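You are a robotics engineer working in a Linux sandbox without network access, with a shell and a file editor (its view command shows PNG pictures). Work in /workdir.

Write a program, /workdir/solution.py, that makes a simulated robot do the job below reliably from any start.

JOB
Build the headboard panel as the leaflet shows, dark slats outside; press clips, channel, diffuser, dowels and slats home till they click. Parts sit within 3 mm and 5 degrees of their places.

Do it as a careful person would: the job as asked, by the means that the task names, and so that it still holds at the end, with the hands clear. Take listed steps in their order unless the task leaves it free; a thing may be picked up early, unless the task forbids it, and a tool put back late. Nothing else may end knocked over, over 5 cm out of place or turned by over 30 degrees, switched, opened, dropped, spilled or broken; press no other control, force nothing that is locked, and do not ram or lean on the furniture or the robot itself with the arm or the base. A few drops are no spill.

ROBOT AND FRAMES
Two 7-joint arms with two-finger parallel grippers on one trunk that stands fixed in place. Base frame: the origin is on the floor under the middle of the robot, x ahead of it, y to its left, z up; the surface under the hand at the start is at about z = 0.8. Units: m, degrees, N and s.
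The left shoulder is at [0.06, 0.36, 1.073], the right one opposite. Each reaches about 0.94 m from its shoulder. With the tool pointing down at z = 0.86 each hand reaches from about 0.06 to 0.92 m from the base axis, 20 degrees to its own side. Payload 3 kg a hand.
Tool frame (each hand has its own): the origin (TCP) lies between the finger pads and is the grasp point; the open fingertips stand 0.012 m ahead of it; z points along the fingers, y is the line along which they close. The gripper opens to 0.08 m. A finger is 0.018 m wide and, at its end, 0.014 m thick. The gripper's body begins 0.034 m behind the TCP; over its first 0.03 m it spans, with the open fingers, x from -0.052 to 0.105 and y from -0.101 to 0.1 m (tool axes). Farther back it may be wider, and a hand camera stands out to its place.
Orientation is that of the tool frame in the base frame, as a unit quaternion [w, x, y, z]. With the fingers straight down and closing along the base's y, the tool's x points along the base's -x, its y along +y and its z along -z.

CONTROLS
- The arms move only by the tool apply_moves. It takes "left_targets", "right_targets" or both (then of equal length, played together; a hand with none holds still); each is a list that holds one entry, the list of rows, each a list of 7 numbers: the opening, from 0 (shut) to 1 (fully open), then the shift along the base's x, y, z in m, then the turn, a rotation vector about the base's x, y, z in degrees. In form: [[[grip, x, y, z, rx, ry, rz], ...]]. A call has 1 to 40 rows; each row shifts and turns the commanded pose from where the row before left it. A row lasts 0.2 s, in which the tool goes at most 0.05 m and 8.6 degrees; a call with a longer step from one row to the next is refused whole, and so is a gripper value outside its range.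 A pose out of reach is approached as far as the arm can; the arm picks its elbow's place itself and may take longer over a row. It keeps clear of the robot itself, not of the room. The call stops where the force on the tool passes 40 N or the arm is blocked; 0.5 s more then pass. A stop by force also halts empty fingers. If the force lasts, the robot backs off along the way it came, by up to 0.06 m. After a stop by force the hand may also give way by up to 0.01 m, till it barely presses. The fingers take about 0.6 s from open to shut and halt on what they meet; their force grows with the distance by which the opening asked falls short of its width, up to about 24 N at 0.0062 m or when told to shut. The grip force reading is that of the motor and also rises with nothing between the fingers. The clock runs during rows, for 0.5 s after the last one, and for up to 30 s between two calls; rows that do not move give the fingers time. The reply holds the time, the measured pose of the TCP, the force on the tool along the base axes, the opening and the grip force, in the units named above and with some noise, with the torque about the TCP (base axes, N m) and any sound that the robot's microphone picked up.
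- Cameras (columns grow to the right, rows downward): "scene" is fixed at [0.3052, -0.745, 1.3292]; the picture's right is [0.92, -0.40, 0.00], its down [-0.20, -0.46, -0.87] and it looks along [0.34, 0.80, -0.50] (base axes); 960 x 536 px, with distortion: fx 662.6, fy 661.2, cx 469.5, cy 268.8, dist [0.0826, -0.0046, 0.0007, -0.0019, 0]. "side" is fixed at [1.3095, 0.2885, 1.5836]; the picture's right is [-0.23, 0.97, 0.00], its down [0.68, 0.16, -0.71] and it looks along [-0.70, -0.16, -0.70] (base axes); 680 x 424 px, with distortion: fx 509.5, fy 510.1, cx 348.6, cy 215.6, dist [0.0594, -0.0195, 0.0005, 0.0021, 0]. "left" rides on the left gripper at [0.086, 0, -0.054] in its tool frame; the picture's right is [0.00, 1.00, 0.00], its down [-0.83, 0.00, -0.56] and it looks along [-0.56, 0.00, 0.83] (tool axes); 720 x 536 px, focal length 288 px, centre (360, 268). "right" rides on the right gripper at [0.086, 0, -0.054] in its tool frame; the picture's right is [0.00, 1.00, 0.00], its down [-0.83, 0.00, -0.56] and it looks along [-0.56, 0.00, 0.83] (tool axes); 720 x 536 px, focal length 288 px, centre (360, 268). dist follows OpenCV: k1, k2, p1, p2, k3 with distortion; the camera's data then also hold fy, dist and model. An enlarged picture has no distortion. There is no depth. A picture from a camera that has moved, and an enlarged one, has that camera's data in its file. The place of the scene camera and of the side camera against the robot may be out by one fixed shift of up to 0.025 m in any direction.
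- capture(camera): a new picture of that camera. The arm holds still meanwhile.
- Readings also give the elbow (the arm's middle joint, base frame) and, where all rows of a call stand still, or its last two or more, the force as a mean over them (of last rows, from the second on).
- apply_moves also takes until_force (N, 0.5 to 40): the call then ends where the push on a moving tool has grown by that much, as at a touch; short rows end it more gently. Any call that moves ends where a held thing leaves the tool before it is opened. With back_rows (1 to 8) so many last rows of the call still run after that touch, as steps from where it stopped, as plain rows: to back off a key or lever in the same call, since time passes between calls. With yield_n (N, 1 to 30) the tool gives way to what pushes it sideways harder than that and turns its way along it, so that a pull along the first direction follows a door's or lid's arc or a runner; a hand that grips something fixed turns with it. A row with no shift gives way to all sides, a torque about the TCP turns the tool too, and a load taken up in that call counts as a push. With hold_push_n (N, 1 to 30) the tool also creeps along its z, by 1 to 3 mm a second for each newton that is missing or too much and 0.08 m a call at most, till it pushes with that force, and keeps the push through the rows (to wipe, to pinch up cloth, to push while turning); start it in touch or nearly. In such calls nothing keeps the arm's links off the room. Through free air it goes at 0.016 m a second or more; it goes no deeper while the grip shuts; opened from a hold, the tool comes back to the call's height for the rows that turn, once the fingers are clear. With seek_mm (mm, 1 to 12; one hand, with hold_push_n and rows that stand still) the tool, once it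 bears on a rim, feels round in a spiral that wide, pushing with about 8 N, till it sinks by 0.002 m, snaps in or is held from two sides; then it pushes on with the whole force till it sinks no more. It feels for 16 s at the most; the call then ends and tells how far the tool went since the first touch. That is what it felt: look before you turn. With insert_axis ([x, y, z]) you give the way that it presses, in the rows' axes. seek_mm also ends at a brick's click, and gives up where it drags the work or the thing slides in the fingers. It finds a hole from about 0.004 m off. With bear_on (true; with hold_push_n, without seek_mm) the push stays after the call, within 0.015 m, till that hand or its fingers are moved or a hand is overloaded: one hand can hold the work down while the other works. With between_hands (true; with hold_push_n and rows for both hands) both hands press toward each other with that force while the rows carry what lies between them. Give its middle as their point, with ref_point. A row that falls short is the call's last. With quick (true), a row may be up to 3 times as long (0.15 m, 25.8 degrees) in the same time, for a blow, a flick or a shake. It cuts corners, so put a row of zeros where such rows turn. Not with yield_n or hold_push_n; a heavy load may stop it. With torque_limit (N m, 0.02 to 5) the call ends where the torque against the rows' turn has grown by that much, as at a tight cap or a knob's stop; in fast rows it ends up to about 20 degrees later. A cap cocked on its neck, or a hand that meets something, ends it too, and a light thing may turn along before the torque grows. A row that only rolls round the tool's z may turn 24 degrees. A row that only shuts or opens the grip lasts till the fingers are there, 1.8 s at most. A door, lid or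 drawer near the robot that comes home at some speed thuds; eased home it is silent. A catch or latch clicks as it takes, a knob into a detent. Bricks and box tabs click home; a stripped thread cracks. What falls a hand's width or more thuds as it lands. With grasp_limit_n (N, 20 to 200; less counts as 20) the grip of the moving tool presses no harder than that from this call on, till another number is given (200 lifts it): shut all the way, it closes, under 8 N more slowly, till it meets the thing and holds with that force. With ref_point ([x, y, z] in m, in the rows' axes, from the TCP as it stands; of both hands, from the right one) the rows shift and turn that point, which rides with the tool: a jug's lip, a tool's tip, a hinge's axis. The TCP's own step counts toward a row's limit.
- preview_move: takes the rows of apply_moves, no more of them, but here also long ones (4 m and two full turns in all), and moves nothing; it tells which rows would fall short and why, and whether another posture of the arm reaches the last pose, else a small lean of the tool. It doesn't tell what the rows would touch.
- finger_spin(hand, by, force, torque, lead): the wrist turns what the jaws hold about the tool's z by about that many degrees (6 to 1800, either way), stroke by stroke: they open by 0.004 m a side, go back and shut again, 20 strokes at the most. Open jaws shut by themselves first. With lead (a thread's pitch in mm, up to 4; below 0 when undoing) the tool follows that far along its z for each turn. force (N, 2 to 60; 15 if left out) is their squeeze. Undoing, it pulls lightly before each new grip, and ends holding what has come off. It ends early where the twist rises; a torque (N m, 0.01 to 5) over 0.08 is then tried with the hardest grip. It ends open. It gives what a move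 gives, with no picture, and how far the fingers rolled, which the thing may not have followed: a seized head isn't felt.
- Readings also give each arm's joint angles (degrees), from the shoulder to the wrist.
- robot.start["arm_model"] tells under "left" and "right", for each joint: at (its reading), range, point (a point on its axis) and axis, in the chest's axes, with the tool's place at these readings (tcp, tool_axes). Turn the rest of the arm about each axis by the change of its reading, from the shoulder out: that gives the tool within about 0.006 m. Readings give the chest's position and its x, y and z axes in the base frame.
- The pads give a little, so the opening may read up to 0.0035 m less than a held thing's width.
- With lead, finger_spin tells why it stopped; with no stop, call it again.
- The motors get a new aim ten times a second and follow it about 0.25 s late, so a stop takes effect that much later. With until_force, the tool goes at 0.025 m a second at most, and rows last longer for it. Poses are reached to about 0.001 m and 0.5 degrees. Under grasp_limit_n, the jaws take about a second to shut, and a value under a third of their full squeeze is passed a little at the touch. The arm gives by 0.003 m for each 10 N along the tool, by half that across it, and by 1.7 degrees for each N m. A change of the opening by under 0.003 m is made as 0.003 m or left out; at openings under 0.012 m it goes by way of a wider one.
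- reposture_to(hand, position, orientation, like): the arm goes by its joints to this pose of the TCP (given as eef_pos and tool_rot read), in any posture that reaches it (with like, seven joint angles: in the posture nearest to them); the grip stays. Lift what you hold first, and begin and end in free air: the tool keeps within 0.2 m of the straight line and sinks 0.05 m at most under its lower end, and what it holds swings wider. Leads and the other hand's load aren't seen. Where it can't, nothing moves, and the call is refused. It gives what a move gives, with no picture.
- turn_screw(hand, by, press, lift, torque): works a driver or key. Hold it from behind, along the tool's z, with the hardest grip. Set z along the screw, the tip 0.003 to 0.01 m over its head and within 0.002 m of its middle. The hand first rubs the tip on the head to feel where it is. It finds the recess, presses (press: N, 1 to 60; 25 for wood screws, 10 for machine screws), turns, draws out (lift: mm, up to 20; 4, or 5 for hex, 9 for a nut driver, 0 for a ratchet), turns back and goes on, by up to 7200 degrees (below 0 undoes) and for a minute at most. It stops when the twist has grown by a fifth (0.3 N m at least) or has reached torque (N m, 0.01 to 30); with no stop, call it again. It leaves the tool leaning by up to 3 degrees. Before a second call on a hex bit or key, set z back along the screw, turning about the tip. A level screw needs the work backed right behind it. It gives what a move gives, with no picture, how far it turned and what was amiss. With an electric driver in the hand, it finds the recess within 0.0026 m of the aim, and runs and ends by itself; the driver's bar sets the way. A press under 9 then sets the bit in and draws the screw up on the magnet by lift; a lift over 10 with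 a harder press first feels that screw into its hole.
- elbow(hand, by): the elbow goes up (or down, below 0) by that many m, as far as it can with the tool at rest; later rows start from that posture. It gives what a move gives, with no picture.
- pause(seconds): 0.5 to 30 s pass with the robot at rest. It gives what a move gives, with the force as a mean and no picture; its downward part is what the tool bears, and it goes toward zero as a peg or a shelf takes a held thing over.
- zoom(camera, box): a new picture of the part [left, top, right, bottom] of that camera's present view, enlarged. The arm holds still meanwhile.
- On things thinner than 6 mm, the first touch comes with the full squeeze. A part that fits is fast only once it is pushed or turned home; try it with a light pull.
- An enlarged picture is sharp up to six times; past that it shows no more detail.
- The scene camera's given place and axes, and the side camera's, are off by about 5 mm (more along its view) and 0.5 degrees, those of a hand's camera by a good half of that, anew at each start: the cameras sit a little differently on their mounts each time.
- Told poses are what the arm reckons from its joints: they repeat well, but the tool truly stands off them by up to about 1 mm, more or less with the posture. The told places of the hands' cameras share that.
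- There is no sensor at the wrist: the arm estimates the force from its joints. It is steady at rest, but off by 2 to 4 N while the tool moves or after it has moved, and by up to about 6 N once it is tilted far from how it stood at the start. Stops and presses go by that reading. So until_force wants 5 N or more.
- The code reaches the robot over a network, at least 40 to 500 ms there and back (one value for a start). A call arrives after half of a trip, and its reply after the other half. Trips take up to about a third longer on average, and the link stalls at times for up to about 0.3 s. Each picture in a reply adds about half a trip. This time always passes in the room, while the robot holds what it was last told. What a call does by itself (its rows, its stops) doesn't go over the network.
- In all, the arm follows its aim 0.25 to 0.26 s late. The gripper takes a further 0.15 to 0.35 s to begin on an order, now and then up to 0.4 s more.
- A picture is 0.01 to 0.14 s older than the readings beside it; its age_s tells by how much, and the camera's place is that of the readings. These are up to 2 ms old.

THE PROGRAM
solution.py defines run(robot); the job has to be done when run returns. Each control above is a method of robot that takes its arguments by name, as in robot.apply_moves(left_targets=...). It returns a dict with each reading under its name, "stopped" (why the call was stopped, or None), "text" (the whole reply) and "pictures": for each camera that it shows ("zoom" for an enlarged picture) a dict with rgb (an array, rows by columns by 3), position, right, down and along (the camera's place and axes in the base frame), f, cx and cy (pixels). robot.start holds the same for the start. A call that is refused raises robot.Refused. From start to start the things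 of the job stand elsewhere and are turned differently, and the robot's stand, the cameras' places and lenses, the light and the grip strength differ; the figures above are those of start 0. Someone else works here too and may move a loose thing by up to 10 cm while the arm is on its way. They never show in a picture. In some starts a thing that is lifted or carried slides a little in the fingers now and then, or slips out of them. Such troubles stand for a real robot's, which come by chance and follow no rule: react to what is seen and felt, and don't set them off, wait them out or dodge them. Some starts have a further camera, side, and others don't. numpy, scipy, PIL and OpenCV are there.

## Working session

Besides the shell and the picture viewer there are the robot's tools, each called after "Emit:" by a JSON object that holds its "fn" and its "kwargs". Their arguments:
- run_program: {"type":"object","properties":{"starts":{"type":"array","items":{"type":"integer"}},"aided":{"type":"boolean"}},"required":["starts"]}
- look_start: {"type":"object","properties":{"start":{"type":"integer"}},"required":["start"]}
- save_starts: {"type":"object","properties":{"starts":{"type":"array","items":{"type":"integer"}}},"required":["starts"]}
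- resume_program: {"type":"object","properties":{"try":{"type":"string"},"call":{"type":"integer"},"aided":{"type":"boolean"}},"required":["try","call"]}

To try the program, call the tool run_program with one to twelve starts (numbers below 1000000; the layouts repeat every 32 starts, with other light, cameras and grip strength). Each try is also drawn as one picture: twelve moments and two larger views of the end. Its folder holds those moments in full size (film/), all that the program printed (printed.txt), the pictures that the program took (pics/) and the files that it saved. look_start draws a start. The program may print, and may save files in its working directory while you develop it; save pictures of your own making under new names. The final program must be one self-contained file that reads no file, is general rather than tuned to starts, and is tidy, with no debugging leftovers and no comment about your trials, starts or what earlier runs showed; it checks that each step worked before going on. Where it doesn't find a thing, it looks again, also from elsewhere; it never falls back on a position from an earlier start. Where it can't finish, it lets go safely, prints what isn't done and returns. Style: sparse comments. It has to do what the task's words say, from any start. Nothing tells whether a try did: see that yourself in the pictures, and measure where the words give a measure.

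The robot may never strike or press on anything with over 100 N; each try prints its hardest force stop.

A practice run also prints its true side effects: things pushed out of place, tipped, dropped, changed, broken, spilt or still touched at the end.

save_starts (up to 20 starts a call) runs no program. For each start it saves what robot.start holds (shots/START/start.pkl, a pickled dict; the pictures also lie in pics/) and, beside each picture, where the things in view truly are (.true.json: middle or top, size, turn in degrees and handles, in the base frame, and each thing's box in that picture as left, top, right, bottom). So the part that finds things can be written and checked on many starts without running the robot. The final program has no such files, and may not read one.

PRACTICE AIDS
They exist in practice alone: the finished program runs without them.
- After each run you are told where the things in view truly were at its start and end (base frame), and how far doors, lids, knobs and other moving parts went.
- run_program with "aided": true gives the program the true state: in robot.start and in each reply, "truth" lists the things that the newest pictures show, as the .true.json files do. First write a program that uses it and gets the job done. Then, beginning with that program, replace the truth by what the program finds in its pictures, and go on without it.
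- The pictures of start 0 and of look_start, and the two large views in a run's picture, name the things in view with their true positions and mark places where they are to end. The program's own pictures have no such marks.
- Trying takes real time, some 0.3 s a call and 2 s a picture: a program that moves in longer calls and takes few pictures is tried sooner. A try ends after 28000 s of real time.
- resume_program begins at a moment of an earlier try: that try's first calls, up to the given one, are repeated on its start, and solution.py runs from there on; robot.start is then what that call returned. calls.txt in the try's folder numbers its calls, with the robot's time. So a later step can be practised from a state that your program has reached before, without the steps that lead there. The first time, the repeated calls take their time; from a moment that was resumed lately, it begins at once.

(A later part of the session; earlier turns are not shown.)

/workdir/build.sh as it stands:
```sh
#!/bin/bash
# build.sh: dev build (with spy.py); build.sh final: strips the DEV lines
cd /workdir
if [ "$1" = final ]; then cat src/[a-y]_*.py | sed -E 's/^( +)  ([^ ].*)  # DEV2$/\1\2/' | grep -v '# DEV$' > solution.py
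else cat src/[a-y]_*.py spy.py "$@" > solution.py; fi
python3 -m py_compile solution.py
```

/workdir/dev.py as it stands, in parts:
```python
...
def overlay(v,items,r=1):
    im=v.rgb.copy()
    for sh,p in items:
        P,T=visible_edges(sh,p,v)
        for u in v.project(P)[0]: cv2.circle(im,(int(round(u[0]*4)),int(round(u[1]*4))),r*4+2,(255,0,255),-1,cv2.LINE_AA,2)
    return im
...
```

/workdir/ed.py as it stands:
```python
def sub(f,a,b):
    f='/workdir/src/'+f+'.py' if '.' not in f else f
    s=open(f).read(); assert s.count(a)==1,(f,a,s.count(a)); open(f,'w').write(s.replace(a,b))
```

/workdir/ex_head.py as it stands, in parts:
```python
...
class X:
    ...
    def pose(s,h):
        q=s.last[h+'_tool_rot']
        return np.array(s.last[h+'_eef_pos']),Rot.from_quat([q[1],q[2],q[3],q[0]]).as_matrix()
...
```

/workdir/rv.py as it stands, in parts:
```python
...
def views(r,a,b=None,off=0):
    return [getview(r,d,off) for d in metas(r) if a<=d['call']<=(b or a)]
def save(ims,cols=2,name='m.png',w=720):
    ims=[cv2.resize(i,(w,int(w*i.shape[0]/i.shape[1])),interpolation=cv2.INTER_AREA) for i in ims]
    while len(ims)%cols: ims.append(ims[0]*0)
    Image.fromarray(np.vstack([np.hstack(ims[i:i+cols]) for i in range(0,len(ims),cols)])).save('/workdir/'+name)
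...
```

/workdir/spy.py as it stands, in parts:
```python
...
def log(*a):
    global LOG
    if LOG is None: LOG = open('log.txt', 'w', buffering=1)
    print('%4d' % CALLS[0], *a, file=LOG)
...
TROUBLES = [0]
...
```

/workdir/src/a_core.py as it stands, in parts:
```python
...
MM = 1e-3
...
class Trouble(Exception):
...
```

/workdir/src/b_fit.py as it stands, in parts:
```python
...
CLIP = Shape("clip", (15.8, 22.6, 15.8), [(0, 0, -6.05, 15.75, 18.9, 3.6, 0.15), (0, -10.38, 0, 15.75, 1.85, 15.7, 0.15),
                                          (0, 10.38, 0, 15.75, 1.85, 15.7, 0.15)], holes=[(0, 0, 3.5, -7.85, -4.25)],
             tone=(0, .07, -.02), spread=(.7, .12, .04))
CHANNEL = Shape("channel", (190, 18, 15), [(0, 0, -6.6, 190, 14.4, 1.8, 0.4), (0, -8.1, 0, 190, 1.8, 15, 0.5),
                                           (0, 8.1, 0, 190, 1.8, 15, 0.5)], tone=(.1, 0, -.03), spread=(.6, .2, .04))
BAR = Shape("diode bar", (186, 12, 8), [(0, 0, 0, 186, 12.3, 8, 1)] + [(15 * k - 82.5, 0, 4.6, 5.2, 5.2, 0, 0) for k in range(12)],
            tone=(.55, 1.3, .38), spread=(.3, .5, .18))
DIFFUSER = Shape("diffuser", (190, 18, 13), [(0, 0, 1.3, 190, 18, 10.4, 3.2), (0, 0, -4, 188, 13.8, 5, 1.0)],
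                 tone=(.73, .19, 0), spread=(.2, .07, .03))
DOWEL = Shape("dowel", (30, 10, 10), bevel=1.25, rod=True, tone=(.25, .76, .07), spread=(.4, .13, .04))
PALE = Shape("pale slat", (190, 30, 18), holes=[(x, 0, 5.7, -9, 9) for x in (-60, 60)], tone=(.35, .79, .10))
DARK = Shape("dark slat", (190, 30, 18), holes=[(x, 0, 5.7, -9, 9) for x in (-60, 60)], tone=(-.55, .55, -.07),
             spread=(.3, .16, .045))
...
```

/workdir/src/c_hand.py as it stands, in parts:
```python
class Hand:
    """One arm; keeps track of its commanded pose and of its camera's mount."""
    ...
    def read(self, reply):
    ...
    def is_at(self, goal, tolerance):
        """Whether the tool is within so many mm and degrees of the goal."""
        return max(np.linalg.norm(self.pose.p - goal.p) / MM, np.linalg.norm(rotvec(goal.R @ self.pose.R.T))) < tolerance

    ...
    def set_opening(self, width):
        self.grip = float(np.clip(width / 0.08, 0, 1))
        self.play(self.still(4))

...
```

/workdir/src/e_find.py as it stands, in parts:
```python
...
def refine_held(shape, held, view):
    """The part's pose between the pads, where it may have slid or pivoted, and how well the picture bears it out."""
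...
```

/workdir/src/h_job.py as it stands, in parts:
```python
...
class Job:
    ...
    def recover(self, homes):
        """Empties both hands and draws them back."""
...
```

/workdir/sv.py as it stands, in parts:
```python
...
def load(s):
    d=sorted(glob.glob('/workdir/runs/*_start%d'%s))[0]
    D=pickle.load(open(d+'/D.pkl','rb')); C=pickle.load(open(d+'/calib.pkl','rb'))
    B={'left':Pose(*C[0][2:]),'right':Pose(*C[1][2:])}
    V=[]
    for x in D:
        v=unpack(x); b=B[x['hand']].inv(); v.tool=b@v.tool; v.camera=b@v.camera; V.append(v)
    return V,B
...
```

```bash
cd /workdir && ./build.sh; for d in runs/02[012]_*; do echo -n "$(basename $d):$(grep -c 'heard.*snap' $d/trace.txt) "; done; echo; for s in 101 105; do cat runs/022_start$s/printed.txt; n=$(grep -n "felt False" runs/022_start$s/log.txt | tail -1 | cut -d: -f1); grep -E "felt False|top|push|touch|seek|dither" runs/022_start$s/log.txt | grep -B14 -A3 "felt False" | tail -40 | cut -c1-150; done
```

```text
020_start64:4 020_start66:16 020_start71:16 020_start74:16 021_start70:3 021_start72:16 021_start77:16 021_start78:16 021_start79:16 021_start96:3 022_start100:16 022_start101:16 022_start102:16 022_start105:16 022_start107:16 022_start108:16 022_start128:16 022_start97:15 022_start99:11 
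One dowel is in its place and was pressed hard, but no click was heard.
The panel is assembled.
 576    top [ 0.3 -0.6  3.9] [0.1 1.4 9.4] 7 
 577    top [ 0.  -0.6  2.5] [-0.6  1.2 16.7] 7 
 578    top [-0.2 -0.8 -0.1] [-1.1  1.3 20.3] 8 
 641    touch [-0.4 -0.3  6. ] F [ 1.   1.1 -0.6] w 9.0 snaps 8 stopped in row 7 (right hand): the force on the tool changed
 642    push 13 [-0.6 -0.2  4. ] F [ 0.4  0.  13.1] w 9.0 snaps 8 
 643    push 18 [-0.7 -0.5 -1.5] F [ 0.6 -0.4 15.2] w 9.0 snaps 9 
 703    touch [-0.9  0.1  8.1] F [ 0.4 -0.4 -0.6] w 9.0 snaps 9 stopped in row 6 (right hand): the force on the tool changed
 704    push 13 [ 0.5 -0.   4.9] F [-1.9  0.3 12.7] w 9.0 snaps 9 
 705    push 18 [0.7 0.4 4. ] F [-1.6  1.  18.4] w 9.0 snaps 9 
 711 placed dowel gaps [1.5 0.2 4.6 0.7 0.  4.6] worth 0.73 felt False
 714    top [-0.2 -0.6  4.4] [-1.3 -0.5  6.4] 9 
 715    top [ 0.2 -0.3  4.1] [-3.  -0.7 15. ] 9 
 716    top [-0.4 -0.3  1.1] [-2.2  0.1 15.8] 10 
 785    touch [ 0.2  0.1 11. ] F [-0.6  1.2 -0.5] w 9.0 snaps 10 stopped in row 5 (right hand): the force on the tool changed
 786    dither [0.1 0.3 6.3] F [-2.4 -0.1  4.5] w 9.0 snaps 10 
 787    push 13 [0.4 0.1 4.4] F [-2.8  0.  12.8] w 9.0 snaps 10 
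 788    push 18 [ 0.7 -0.   0.6] F [ 1.   1.3 13.9] w 9.0 snaps 10 
 794 placed dowel gaps [-0.1 -0.6  0.5  0.1  0.2  0.5] worth 0.74 felt False
 797    top [-0.5  0.1  0.9] [0.3 0.4 7.3] 11 
 798    top [-0.2  0.7  0.6] [-1.1 -0.6 13.3] 11 
 799    top [-0.3  0.8 -0.3] [-1.4 -1.1 20.5] 11 
 800    top [-0.4  1.  -0.4] [-3.4 -2.7 27.5] 11 
 801    top [-0.4  1.1 -0.6] [-5.4 -2.9 36. ] 11 
 802    top [ 0.5  1.1 -0.4] [1.1 0.7 2.4] 11 stopped in row 3 (right hand): the force on the tool passed its limit 
 805 placed dowel gaps [-0.   0.3 -0.5 -0.3  0.2 -0.5] worth 0.74 felt False
 808    top [ 0.1  0.2 -0.8] [-2.2 -0.7 15.7] 11 
 809    top [ 0.2  0.9 -1.2] [-2.1 -1.1 29.6] 11 
 810    top [ 1.7  1.3 -0.5] [-0.2  0.3  1.2] 11 stopped in row 4 (right hand): the force on the tool passed its limit 
 813 placed dowel gaps [-0.1  0.5 -0.9 -0.1  0.  -0.9] worth 0.73 felt False
 816    top [ 0.4  0.3 -1.3] [-2.4 -1.5 25. ] 11 
 817    top [ 2.3  0.5 -1.1] [-0.9 -5.   7.1] 11 stopped in row 4 (right hand): the force on the tool passed its limit 
 820 placed dowel gaps [-0.6  1.5  0.1 -0.3  0.2  0.1] worth 0.75 felt False
 856    touch [-0.1 -0.2 10.9] F [ 0.   0.7 -1.3] w 9.0 snaps 11 stopped in row 5 (right hand): the force on the tool changed
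 857    dither [0.7 0.1 5.3] F [0.4 1.  5.8] w 9.0 snaps 11 
 858    push 13 [0.5 0.  5.1] F [ 2.1  1.7 12. ] w 9.0 snaps 11 
 859    push 18 [ 0.6 -0.1  2.5] F [-1.   0.1 17.8] w 9.0 snaps 11 
 865 placed dowel gaps [ 1.  -0.1  3.9  0.8  0.5  4. ] worth 0.78 felt False
 868    top [0.4 0.2 3.8] [-1.4  0.8  6.4] 11 
 869    top [0.5 0.5 3.6] [-1.5 -0.5 14.3] 11 
 870    top [-0.3  0.6  2. ] [-1.5  0.6 17.6] 11 
One dowel is in its place and was pressed hard, but no click was heard.
The panel is assembled.
 424 placed dowel gaps [ 0.3  0.2  4.4 -0.2 -0.1  4.4] worth 0.77 felt False
 427    top [-0.2  0.1  3.4] [-3.6  0.1  8.1] 5 
 428    top [-0.2  0.4  3.2] [-3.3  0.1 15.5] 5 
 429    top [-1.   0.3 -0.1] [-3.1  0.5 16.8] 6 
 473    touch [0.1 0.2 7.5] F [ 0.5  1.4 -1.2] w 8.7 snaps 6 stopped in row 7 (right hand): the force on the tool changed
 474    push 13 [0.4 0.2 5.3] F [-0.4  1.9 12.3] w 8.7 snaps 6 
 475    push 18 [1.1 0.  3.2] F [ 1.4  2.7 16.2] w 9.0 snaps 6 
 481 placed dowel gaps [ 1.4  0.4  4.8  0.8 -0.2  4.8] worth 0.77 felt False
 484    top [0.  0.1 4.1] [-1.  -0.7  7.3] 6 
 485    top [0.  0.1 3.9] [-2.3 -0.6 15. ] 6 
 486    top [0.  0.6 3.7] [-3.  -1.6 21.1] 6 
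 487    top [-0.5  0.3 -0.5] [-4.6 -0.1 22.2] 7 
 525    touch [-0.5 -0.1  6.7] F [ 1.   1.  -1.1] w 9.0 snaps 7 stopped in row 7 (right hand): the force on the tool changed
 526    push 13 [ 0.3 -0.2  5.5] F [ 0.2  1.2 12.6] w 9.0 snaps 7 
 527    push 18 [ 0.6 -0.   3.4] F [ 0.2 -1.1 17.9] w 9.0 snaps 7 
 533 placed dowel gaps [ 1.3  0.1  3.9  0.7 -0.2  3.9] worth 0.77 felt False
 536    top [ 0.5 -0.2  3.6] [-1.1 -1.7  9.6] 7 
 537    top [ 0.6 -0.   3.5] [-2.9 -1.4 18.9] 7 
 538    top [ 0.4  0.3 -0.1] [-3.2 -0.5 19.8] 8 
 574    touch [-0.   0.3  7.2] F [-0.7 -0.8 -0.9] w 8.7 snaps 8 stopped in row 7 (right hand): the force on the tool changed
 575    push 13 [0.3 0.2 5.5] F [-0.7 -1.3 12.6] w 8.7 snaps 8 
 576    push 18 [0.4 0.  4.3] F [-1.  -1.2 17.5] w 8.7 snaps 8 
 582 placed dowel gaps [ 1.2 -0.1  4.1  0.7 -0.2  4.2] worth 0.80 felt False
 585    top [0.3 0.2 3.9] [ 0.4 -0.6  7.8] 8 
 586    top [0.5 0.7 3.7] [-1.4 -0.3 17. ] 8 
 587    top [0.3 0.7 0.1] [-1.4 -0.6 18. ] 9 
 652    touch [-0.4  0.2  6.7] F [ 0.1 -0.2 -2.7] w 8.7 snaps 9 stopped in row 7 (right hand): the force on the tool changed
 653    push 13 [0.1 0.2 4.9] F [-1.8 -1.2 12.5] w 8.7 snaps 9 
 654    push 18 [ 0.2 -0.2  1.8] F [-0.4 -1.4 15.8] w 9.0 snaps 9 
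 660 placed dowel gaps [ 0.2 -0.1  3.4 -0.2  0.2  3.4] worth 0.79 felt False
 663    top [0.4 0.4 2.6] [-0.8 -0.4  8.1] 9 
 664    top [0.8 0.7 2.4] [-2.  -0.9 15.5] 9 
 665    top [ 0.1  0.8 -0.1] [-1.7 -0.5 18.2] 10 
 725    touch [0.1 0.5 5.6] F [2.  1.5 0.4] w 8.7 snaps 10 stopped in row 9 (right hand): the force on the tool changed
 726    push 13 [0.2 0.5 5. ] F [ 0.   1.4 12.6] w 8.7 snaps 10 
 727    push 18 [0.  0.3 1.5] F [ 1.3  1.9 16.1] w 8.7 snaps 10 
 733 placed dowel gaps [ 0.2 -0.3  2.2 -0.   0.1  2.2] worth 0.78 felt False
 736    top [0.3 0.2 1.8] [-0.2  1.   7. ] 10 
 737    top [0.8 0.8 1.5] [-2.2 -0.5 14.6] 10 
 738    top [ 0.4  0.6 -0. ] [-2.1  0.2 19.9] 11 
```

```bash
cd /workdir && cat st.py | head -40; grep -h "heard" runs/02[0124]_*/trace.txt | sed -E "s/.*(heard[^']*).*/\1/" | sort | uniq -c; grep -h "heard" runs/02[0124]_*/trace.txt | awk '{print $4}' | sort | uniq -c
```

```text
import sys,re,glob
for d in sorted(glob.glob('/workdir/runs/%s*'%sys.argv[1])):
    print(d.split('/')[-1]); cur=''; 
    for l in open(d+'/log.txt'):
        m=re.match(r'\s*(\d+) held (\w+) (\w+)',l)
        if m: who=m.group(2)[0]+' '+m.group(3)[:5]
        m=re.match(r'\s*(\d+)\s+(hover|touch|dither|seek|push \d+|top) \[([^\]]*)\].*?(?:snaps (\d+)|\] (\d+))',l)
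        if m:
            v=[float(x) for x in m.group(3).split()]; k=m.group(2)
            if k=='hover': cur+=' %4s %-7s'%(m.group(1),who); sn=m.group(4)
            elif k=='top': cur+=' top%.0f%s'%(v[2],'*' if m.group(5)!=sn else '')
            else: cur+=' %s(%.1f,%.1f,%.1f)%s'%(k.replace('push ','p')[:3] if k[0]=='p' else k[0],*v,'*' if m.group(4)!=sn else '')
        m=re.match(r'\s*(\d+) placed .*gaps \[([^\]]*)\] worth (\S+)',l)
        if m:
            v=[float(x) for x in m.group(2).split()]; cur+=' => z%.1f w%s'%(max(v[2],v[5]),m.group(3))
        if ('--- advance' in l or 'TROUBLE' in l) and cur:
            if len(sys.argv)<3 or re.search(sys.argv[2],cur): print(cur)
            cur=''
    if cur and (len(sys.argv)<3 or re.search(sys.argv[2],cur)): print(cur)
    340 heard: snap
      6 heard: thud
      3 advance/advance/hand_over/repose
     87 advance/secure/press/play
     41 complete/secure/press/play
      1 complete/survey/set_opening/play
      2 hand_over/carry/go/play
      1 insert/let_go/set_opening/play
    210 install/insert/push/play
      1 secure/press/feel/play
```

```bash
cd /workdir && grep -l "19.4" runs/02[012]*/log.txt; grep -n -B6 -A3 "slipped" runs/024_start162/log.txt | cut -c1-200; awk '$1>=657 && $1<=666' runs/024_start162/trace.txt | cut -c1-260;  grep -h -B3 "thud" runs/02*/trace.txt | cut -c1-230
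```

```text
runs/020_start64/log.txt
runs/020_start66/log.txt
runs/020_start71/log.txt
runs/020_start74/log.txt
runs/021_start77/log.txt
runs/021_start96/log.txt
runs/022_start100/log.txt
runs/022_start101/log.txt
runs/022_start102/log.txt
runs/022_start128/log.txt
runs/022_start97/log.txt
runs/022_start99/log.txt
212- 644 picked left dowel width 8.4 of 0.0 off [-0.2 -0.7 -0.5]
213- 646 set down left dowel [  1.4 105.9   4.9] yaw -180.0 rv [180.   0.] tilt 0
214- 652 --- advance dowel 2 cpu 200
215- 657 inspect left dowel [  4.9 105.2   4.9] yaw 179.8 rv [0. 0.] moved 3.6 worth 0.89 last 0.89
216- 657 plan left dowel direct score 17.0 margin 4.0 opening 20.0 [ -7.1 105.2  13.8] yaw -0.2 rv [ 0. -0.]
217- 660 picked left dowel width 8.4 of 10.0 off [-0.1  0.4  1. ]
218: 665 TROUBLE the dowel has slipped out
219- 675 board right  [0.3 0.9 0.2] yaw 0.12 q 0.68
220- 689 board left  [-0.1 -0.2  0.1] yaw -0.12 q 0.78
221- 700 survey [('rack', -115, 280, -13, 0.94), ('pale slat', 35, 255, -9, 0.93), ('pale slat', 127, 396, -9, 0.87), ('dark slat', 35, 190, -9, 0.92), ('dark slat', -84, 480, -18, 0.89), ('dowel', -1
658 t1397 cpu203 advance/pick/go/play l [533.1 105.3 885.3] F [-1.  -0.3  1.9] w19.9 [32.0, 15.0, -3.0, 130.0, 1.0, 35.0, 28.0]  
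659 t1401 cpu203 pick/creep/feel/play l [533.1 105.5 841.9] F [-0.5 -0.4  1.7] w19.9 [31.0, 20.0, -3.0, 130.0, 1.0, 30.0, 27.0] {'until_force': 7} 
660 t1402 cpu203 advance/pick/set_opening/play l [533.1 105.5 841.9] F [-0.5 -0.4  1.7] w8.4 [31.0, 20.0, -3.0, 130.0, 1.0, 30.0, 27.0]  
661 t1404 cpu203 pick/creep/feel/play l [533.5 105.5 857.9] F [-0.5 -0.5  0.3] w8.4 [31.0, 18.0, -3.0, 130.0, 1.0, 32.0, 28.0] {'until_force': 9} 
662 t1406 cpu203 pick/carry/go/play l [533.3 105.4 886.4] F [-1.6 -0.5 -0.2] w8.4 [31.0, 15.0, -3.0, 130.0, 1.0, 36.0, 28.0]  
663 t1408 cpu203 hand_over/carry/go/play l [540.4  45.7 952.1] F [-0.9 -0.2  1.6] w8.4 [34.0, 13.0, -1.0, 121.0, -0.0, 47.0, 33.0]  
664 t1410 cpu203 advance/advance/hand_over/repose l [528.9  42.3 946.4] F [-2.5 -0.9  0.9] w0.0 [38.0, 9.0, -4.0, 130.0, -3.0, 32.0, 14.0]  ['stopped (left hand): the held thing left the tool; the commanded pose is now the measured one']
665 t1414 cpu203 hand_over/carry/go/play l [541.7  14.9 911.9] F [-2.6 -0.8  0.7] w0.0 [-10.0, 23.0, 43.0, 127.0, 63.0, 27.0, -118.0]  
666 t1415 cpu203 run/complete/recover/wait r [ 450.  -479.1 1060. ] F [-0.8  1.7 -0.7] w47.9 [7.0, -26.0, -22.0, 145.0, -11.0, 60.0, -8.0]  
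664 t1340 cpu189 advance/pick/set_opening/play r [686.9 -24.7 841.6] F [1.1 0.9 0.5] w8.3 [29.0, 44.0, -1.0, 87.0, 1.0, 49.0, 28.0]  
665 t1342 cpu189 advance/pick/feel/play r [686.6 -24.8 857.7] F [ 0.4  1.1 -1. ] w8.3 [29.0, 43.0, -1.0, 87.0, 1.0, 50.0, 28.0] {'until_force': 12} 
666 t1343 cpu189 pick/carry/go/play r [686.6 -25.  885.4] F [-1.5  0.5  0.2] w8.3 [29.0, 40.0, -1.0, 87.0, 1.0, 53.0, 28.0]  
667 t1345 cpu189 hand_over/carry/go/play r [690.2 -19.  950.2] F [-0.1  0.5  0.1] w0.0 [29.0, 37.0, -1.0, 83.0, 0.0, 60.0, 28.0]  ['heard: thud', 'stopped in row 5 (right hand): the held thing left the tool; the commanded pose is 
--
751 t1520 cpu221 advance/pick/set_opening/play r [686.2 -25.6 841.6] F [-0.6  1.6  0.4] w8.3 [29.0, 44.0, -1.0, 87.0, 1.0, 48.0, 27.0]  
752 t1521 cpu221 advance/pick/feel/play r [685.7 -25.3 857.9] F [0.  0.9 0.2] w8.3 [29.0, 43.0, -1.0, 88.0, 1.0, 50.0, 27.0] {'until_force': 12} 
753 t1523 cpu221 pick/carry/go/play r [685.6 -25.4 885.3] F [-0.7  1.   0.1] w8.3 [29.0, 40.0, -1.0, 88.0, 1.0, 52.0, 27.0]  
754 t1524 cpu221 hand_over/carry/go/play r [690.2 -19.6 950.8] F [-0.4  2.1 -0.4] w0.0 [29.0, 36.0, -1.0, 83.0, 1.0, 60.0, 28.0]  ['heard: thud', 'stopped in row 5 (right hand): the held thing left the tool; the commanded pose is 
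--
582 t1280 cpu188 hand_over/carry/go/play l [540.6  44.3 950.4] F [ 0.2  0.  -0.8] w8.5 [35.0, 13.0, -1.0, 121.0, 1.0, 46.0, 33.0]  
583 t1284 cpu188 advance/advance/hand_over/repose l [541.   45.1 950.3] F [ 0.2  0.5 -2. ] w8.5 [21.0, 11.0, 5.0, 129.0, 70.0, 41.0, -120.0]  
584 t1286 cpu188 hand_over/carry/go/play l [540.5  14.6 909.8] F [-0.4  0.5  0.3] w8.5 [25.0, 18.0, 5.0, 126.0, 76.0, 38.0, -124.0]  
586 t1292 cpu189 advance/advance/hand_over/repose l [539.9  44.1 949.9] F [0.8 0.7 2.3] w0.0 [36.0, 13.0, -2.0, 121.0, 0.0, 46.0, 32.0]  ['heard: thud', 'stopped (left hand): the held thing left the tool; the commanded pose is now
--
742 t1606 cpu223 hand_over/carry/go/play l [539.8  44.5 950.6] F [-1.3  0.9  0.4] w8.5 [51.0, 14.0, -19.0, 121.0, 6.0, 46.0, 29.0]  
743 t1611 cpu223 advance/advance/hand_over/repose l [540.6  44.4 950.9] F [ 0.6  0.2 -0.6] w8.5 [24.0, 11.0, 2.0, 129.0, 71.0, 42.0, -120.0]  
744 t1612 cpu223 hand_over/carry/go/play l [540.5  14.5 911.3] F [ 0.8  0.4 -1.4] w8.5 [26.0, 18.0, 4.0, 126.0, 76.0, 38.0, -124.0]  
746 t1618 cpu223 advance/advance/hand_over/repose l [540.7  44.9 950.8] F [ 0.1 -0.1  0.5] w0.0 [36.0, 13.0, -3.0, 120.0, 1.0, 47.0, 33.0]  ['heard: thud', 'stopped (left hand): the held thing left the tool; the commanded pose is 
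--
697 t1573 cpu150 complete/survey/go/play r [ 457.4 -320.4 1027.1] F [-0.1 -0.1 -0.3] w80.0 [20.0, -24.0, -14.0, 149.0, -7.0, 54.0, 11.0]  
699 t1576 cpu150 complete/survey/go/play r [ 602.3 -319.8 1026.7] F [-0.4 -1.2 -0.4] w80.0 [20.0, 2.0, -16.0, 123.0, 1.0, 55.0, 4.0]  
701 t1579 cpu150 survey/park/go/play r [ 450.2 -379.1 1059.9] F [-0.5  0.6 -0.4] w80.0 [16.0, -28.0, -18.0, 148.0, -10.0, 60.0, 5.0]  
702 t1582 cpu150 complete/survey/set_opening/play l [ 449.4  580.  1061. ] F [ 1.8  2.  -1. ] w79.7 [-6.0, -18.0, -22.0, 138.0, -8.0, 59.0, -23.0]  ['heard: thud']
--
821 t1874 cpu126 advance/hand_over/park/repose r [689.5 -88.6 973.6] F [-0.4 -0.6 -1.3] w24.5 [25.0, 29.0, -2.0, 92.0, 1.0, 59.0, 23.0]  
822 t1878 cpu126 hand_over/park/go/play r [ 449.7 -380.8 1059.7] F [-0.2 -0.8  0.8] w24.5 [11.0, -28.0, -13.0, 148.0, -7.0, 60.0, 3.0]  
823 t1879 cpu126 hand_over/carry/go/play l [689.3  60.4 952.9] F [-1.3 -1.  -2.8] w8.6 [9.0, 30.0, 11.0, 101.0, 54.0, 48.0, -109.0]  
824 t1883 cpu126 advance/advance/hand_over/repose l [683.7  55.6 946. ] F [-0.5 -0.9 -0.6] w0.0 [30.0, 29.0, -4.0, 98.0, 1.0, 45.0, 8.0]  ['heard: thud', 'stopped (left hand): the held thing left the tool; the commanded pose is no
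```

```bash
cd /workdir && grep -l "^702 .*thud" runs/02*/trace.txt; grep -l "^586 .*thud" runs/02*/trace.txt; R=$(dirname $(grep -l "^702 .*thud" runs/02*/trace.txt)); awk '$1>=660 && $1<=704' $R/log.txt | cut -c1-200; awk '$1>=676 && $1<=690' $R/trace.txt | cut -c1-250
```

```text
runs/020_start74/trace.txt
runs/020_start66/trace.txt
 671 survey [('rack', -115, 280, -13, 0.96), ('pale slat', 35, 255, -9, 0.94), ('pale slat', 106, 449, -11, 0.86), ('dark slat', 35, 190, -9, 0.94), ('dark slat', 35, 320, -9, 0.87), ('dowel', -163, -
 671 --- advance dowel 2 cpu 131
 675 inspect left dowel [-162.8 -149.2  -18.4] yaw 38.4 rv [  0.4 -16.8] moved 0.7 worth 0.90 last 0.88
 675 plan left dowel move score 5.6 margin 3.5 opening 18.5 [-174.3 -157.3  -13.5] yaw 38.4 rv [0. 0.]
 679 picked left dowel width 8.6 of 10.0 off [-0.1  0.  -0.3]
 681 TROUBLE there is no room to put the dowel down
 684 recover: there is no room to put the dowel down
 685 recover: there is no room to put the dowel down
 686 recover: there is no room to put the dowel down
676 t1514 cpu134 advance/pick/go/play l [366.  -58.  885.4] F [ 1.9  2.8 -0.2] w18.7 [24.0, 14.0, 29.0, 134.0, -12.0, 35.0, 101.0]  
677 t1519 cpu134 advance/pick/feel/play l [366.1 -58.1 813.3] F [ 1.8  1.7 -0.3] w18.7 [29.0, 24.0, 22.0, 133.0, -21.0, 26.0, 107.0] {'until_force': 7} 
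678 t1520 cpu134 advance/pick/settle/play l [365.5 -56.9 813.2] F [ 0.6  1.7 -1. ] w18.7 [29.0, 24.0, 22.5, 132.9, -21.0, 26.2, 107.1] {'until_force': 9} 
679 t1522 cpu134 advance/pick/set_opening/play l [365.5 -57.  813.3] F [ 0.6  1.7 -1. ] w8.6 [29.0, 24.0, 22.0, 133.0, -21.0, 26.0, 107.0]  
680 t1524 cpu134 advance/pick/feel/play l [365.3 -57.2 829.9] F [ 0.3  2.  -0.8] w8.6 [28.0, 22.0, 24.0, 133.0, -19.0, 28.0, 106.0] {'until_force': 12} 
681 t1526 cpu134 pick/carry/go/play l [365.4 -57.  884.9] F [ 1.4  1.6 -0.7] w8.6 [25.0, 14.0, 28.0, 134.0, -12.0, 34.0, 100.0]  
682 t1532 cpu138 run/complete/recover/wait r [ 449.7 -379.9 1059.8] F [ 0.3 -0.9 -0.1] w80.0 [20.0, -29.0, -22.0, 147.0, -12.0, 61.0, 7.0]  
683 t1534 cpu138 complete/recover/go/play r [ 449.7 -379.9 1059.8] F [ 0.4 -0.9 -0.1] w80.0 [20.0, -29.0, -22.0, 147.0, -12.0, 61.0, 7.0]  
684 t1535 cpu138 run/complete/recover/wait r [ 449.7 -379.9 1059.8] F [ 0.3 -0.9  0. ] w80.0 [20.0, -29.0, -22.0, 147.0, -12.0, 61.0, 7.0]  
685 t1541 cpu142 run/complete/recover/wait r [ 449.7 -379.9 1059.8] F [ 0.3 -0.9  0. ] w80.0 [20.0, -29.0, -22.0, 147.0, -12.0, 61.0, 7.0]  
686 t1546 cpu146 run/complete/recover/wait r [ 449.7 -379.9 1059.8] F [ 0.4 -1.   0. ] w80.0 [20.0, -29.0, -22.0, 147.0, -12.0, 61.0, 7.0]  
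687 t1555 cpu150 survey/park/go/play l [ 449.   580.3 1060.8] F [ 1.3  1.1 -1.8] w8.6 [-6.0, -18.0, -22.0, 138.0, -8.0, 59.0, -23.0]  
688 t1557 cpu150 complete/survey/set_opening/play r [ 449.8 -379.9 1059.8] F [-1.6  0.6  0.1] w80.0 [20.0, -29.0, -22.0, 147.0, -12.0, 61.0, 7.0]  
689 t1560 cpu150 complete/survey/go/play r [ 456.3   80.  1026.8] F [-0.9 -1.2 -0.7] w80.0 [40.0, 10.0, 8.0, 113.0, -2.0, 58.0, 49.0]  
```

```bash
cd /workdir && R=$(dirname $(grep -l "^586 .*thud" runs/02*/trace.txt)); awk '$1>=570 && $1<=590' $R/log.txt | cut -c1-200; python3 -c "
from rv import *
ims=[]
for c in (585,745,837):
    v=views('$R',c)[0]; p,w=refine_held(DOWEL,v.load.pose,v); print(v.load.pose.p/MM,p.p/MM,w,v.opening)
    ims.append(overlay(v,[(DOWEL,v.tool@p)]))
save(ims,cols=3,w=560)"
```

```text
 571 --- advance dowel 6 cpu 182
 576 inspect left dowel [ 7.9 60.1  5. ] yaw 179.7 rv [-0.  0.] moved 7.1 worth 0.91 last 0.90
 576 plan left dowel direct score 17.0 margin 4.0 opening 20.0 [-4.1 60.2 13.9] yaw -0.3 rv [ 0. -0.]
 579 picked left dowel width 8.5 of 10.0 off [ 0.1  0.1 -0. ]
 585 held left dowel [-11.9  -0.    8.9] -> [-19.4  -0.2  14.1] turn [-0.  -5.7  0.1] worth 0.77
 586 set down left dowel [15. 60.  5.] yaw 179.9 rv [180.   0.] tilt 6
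 587 TROUBLE the dowel has slipped out
[-11.88  -0.     8.88] [-11.43  -0.02   8.79] 0.8005868516167848 0.0085
[-11.44   0.     9.43] [-11.28   0.     8.63] 0.8183526816253385 0.0085
[-11.86   0.     9.61] [-11.33  -0.02   9.71] 0.7918197328415766 0.0085
```

View /workdir/m.png

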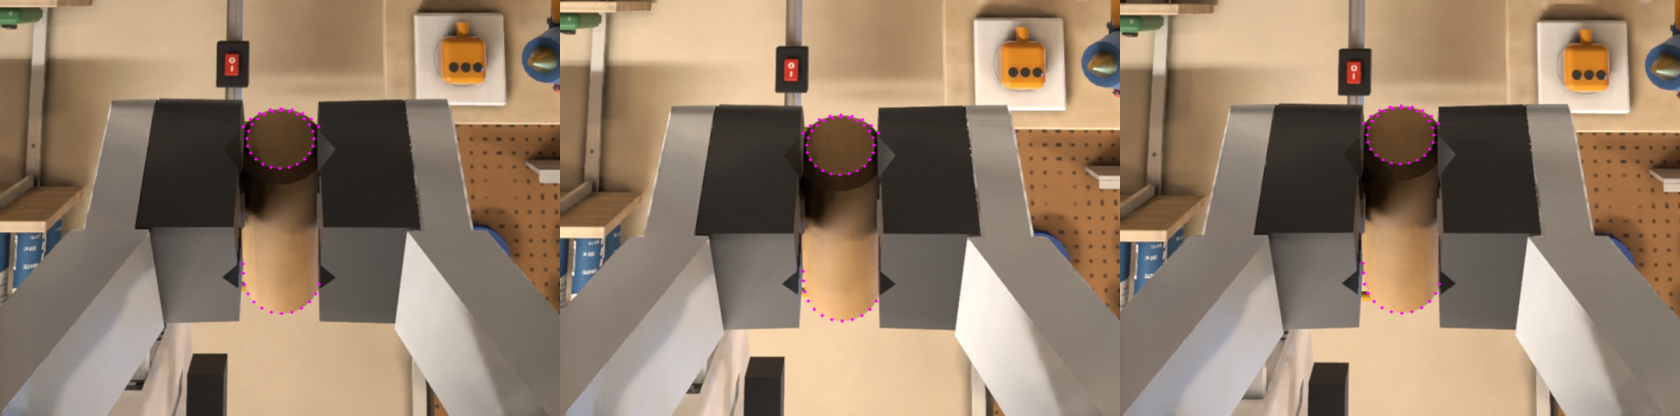

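```bash
cd /workdir && python3 - <<'E'
import glob,re,numpy as np
rows=[]
for f in sorted(glob.glob('runs/02[0124]_*/log.txt')):
    L=open(f).read().split('\n')
    for i,l in enumerate(L):
        m=re.search(r'picked (\w+) dowel width (\S+) of (\S+) off \[(.*?)\]',l)
        if not m: continue
        plan=L[i-1]; nxt=[]
        for x in L[i+1:]:
            if '--- advance' in x: break
            nxt.append(x)
        lost=any('slipped' in x or 'left the tool' in x for x in nxt)
        offer=any('offer' in x for x in nxt)
        insp=np.array(re.search(r'\[(.*?)\]',L[i-2]).group(1).split(),float) if 'inspect' in L[i-2] else None
        g=np.array(re.search(r'\[(.*?)\]',plan).group(1).split(),float)
        off=np.array(m.group(4).split(),float)
        if insp is not None: rows.append((f.split('/')[1],'direct' in plan,float(m.group(3)),g[2]-insp[2]+off[2],lost,offer,float(m.group(2)),int(l.split()[0])))
side=[r for r in rows if r[1] and r[2]==10 and r[3]<12]
print(len(rows),len(side)); print('depth pct',np.percentile([r[3] for r in side],[0,10,50,90,100]).round(1))
for r in rows:
    if r[4]: print(r[0],r[7],'direct',r[1],'z %.1f'%r[3],'offer',r[5],'w',r[6])
E
grep -H -E "slipped|left the tool" runs/02[0124]*/log.txt | cut -d/ -f2 | uniq -c
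```

```text
269 206
depth pct [ 5.9  7.9  8.7  9.4 10.6]
020_start64 386 direct True z 15.3 offer False w 8.3
020_start64 477 direct True z 7.9 offer False w 8.3
020_start64 664 direct True z 8.8 offer False w 8.3
020_start64 751 direct True z 8.8 offer False w 8.3
020_start66 579 direct True z 8.9 offer False w 8.5
020_start66 739 direct True z 9.4 offer False w 8.5
020_start66 831 direct True z 9.6 offer False w 8.5
020_start66 935 direct True z 15.9 offer False w 8.9
022_start99 805 direct True z 10.2 offer True w 8.5
024_start162 660 direct True z 9.9 offer False w 8.4
      4 020_start64
      4 020_start66
      1 021_start72
      1 021_start96
      2 022_start128
      3 022_start99
      1 024_start162
```

```bash
cd /workdir && python3 - <<'E'
from ed import sub
sub('c_hand','''        self.aim = goal if self.is_at(goal, 2) else self.pose
''','''        self.aim = goal if self.is_at(goal, 2) else self.pose
        if self.stopped:
            raise Trouble("the %s arm was stopped: %s" % (self.name, self.stopped))
''')
E
cat > drops.py <<'E'


# development only: lets the load fall now and then, to practise the recovery
RNG = [None]; DROPPED = {}
_play = Hand.play
def play(hand, rows, **options):
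    if RNG[0] is None: RNG[0] = np.random.default_rng(int(abs(hand.robot.start['left_eef_pos'][0]) * 1e5) + int(time.time()) % 1000)
    rows = [list(r) for r in rows]
    if hand.load and hand.holds and not options and all(r[0] == 0 for r in rows):
        sh = hand.load.shape; moving = [k for k, r in enumerate(rows) if np.linalg.norm(r[1:4]) > 1e-4]
        path = sum(np.linalg.norm(r[1:4]) for r in rows)
        rate, most = {DOWEL: (0.7, 3), CLIP: (1.5, 1)}.get(sh, (3.0, 2 if sh.name in ('rail', 'pale slat', 'dark slat') else 1))
        if moving and DROPPED.get(sh.name, 0) < most and RNG[0].random() < 1 - np.exp(-rate * path):
            k = int(RNG[0].choice(moving)); DROPPED[sh.name] = DROPPED.get(sh.name, 0) + 1
            for r in rows[k:]: r[0] = min((hand.width + 0.008) / 0.08, 1)
            log('DROP', sh.name, 'row', k, 'of', len(moving))
            _play(hand, rows); hand.set_opening(0)
            return True
    return _play(hand, rows, **options)
Hand.play = play
_complete = Job.complete
FAILED = []
def complete(job, shape, homes):
    needs = {CHANNEL: CLIP, BAR: CHANNEL, DIFFUSER: BAR, PALE: DOWEL, DARK: DOWEL}.get(shape)
    if needs in FAILED: FAILED.append(shape); return
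    TROUBLES[0] = 4
    try: _complete(job, shape, homes)
    except (Trouble, job.robot.Refused) as t:
        print('FAILED', shape.name, t); log('FAILED', shape.name); FAILED.append(shape); job.tried = None; job.recover([])
Job.complete = complete
E
./build.sh drops.py
```

```text
(no output)
```

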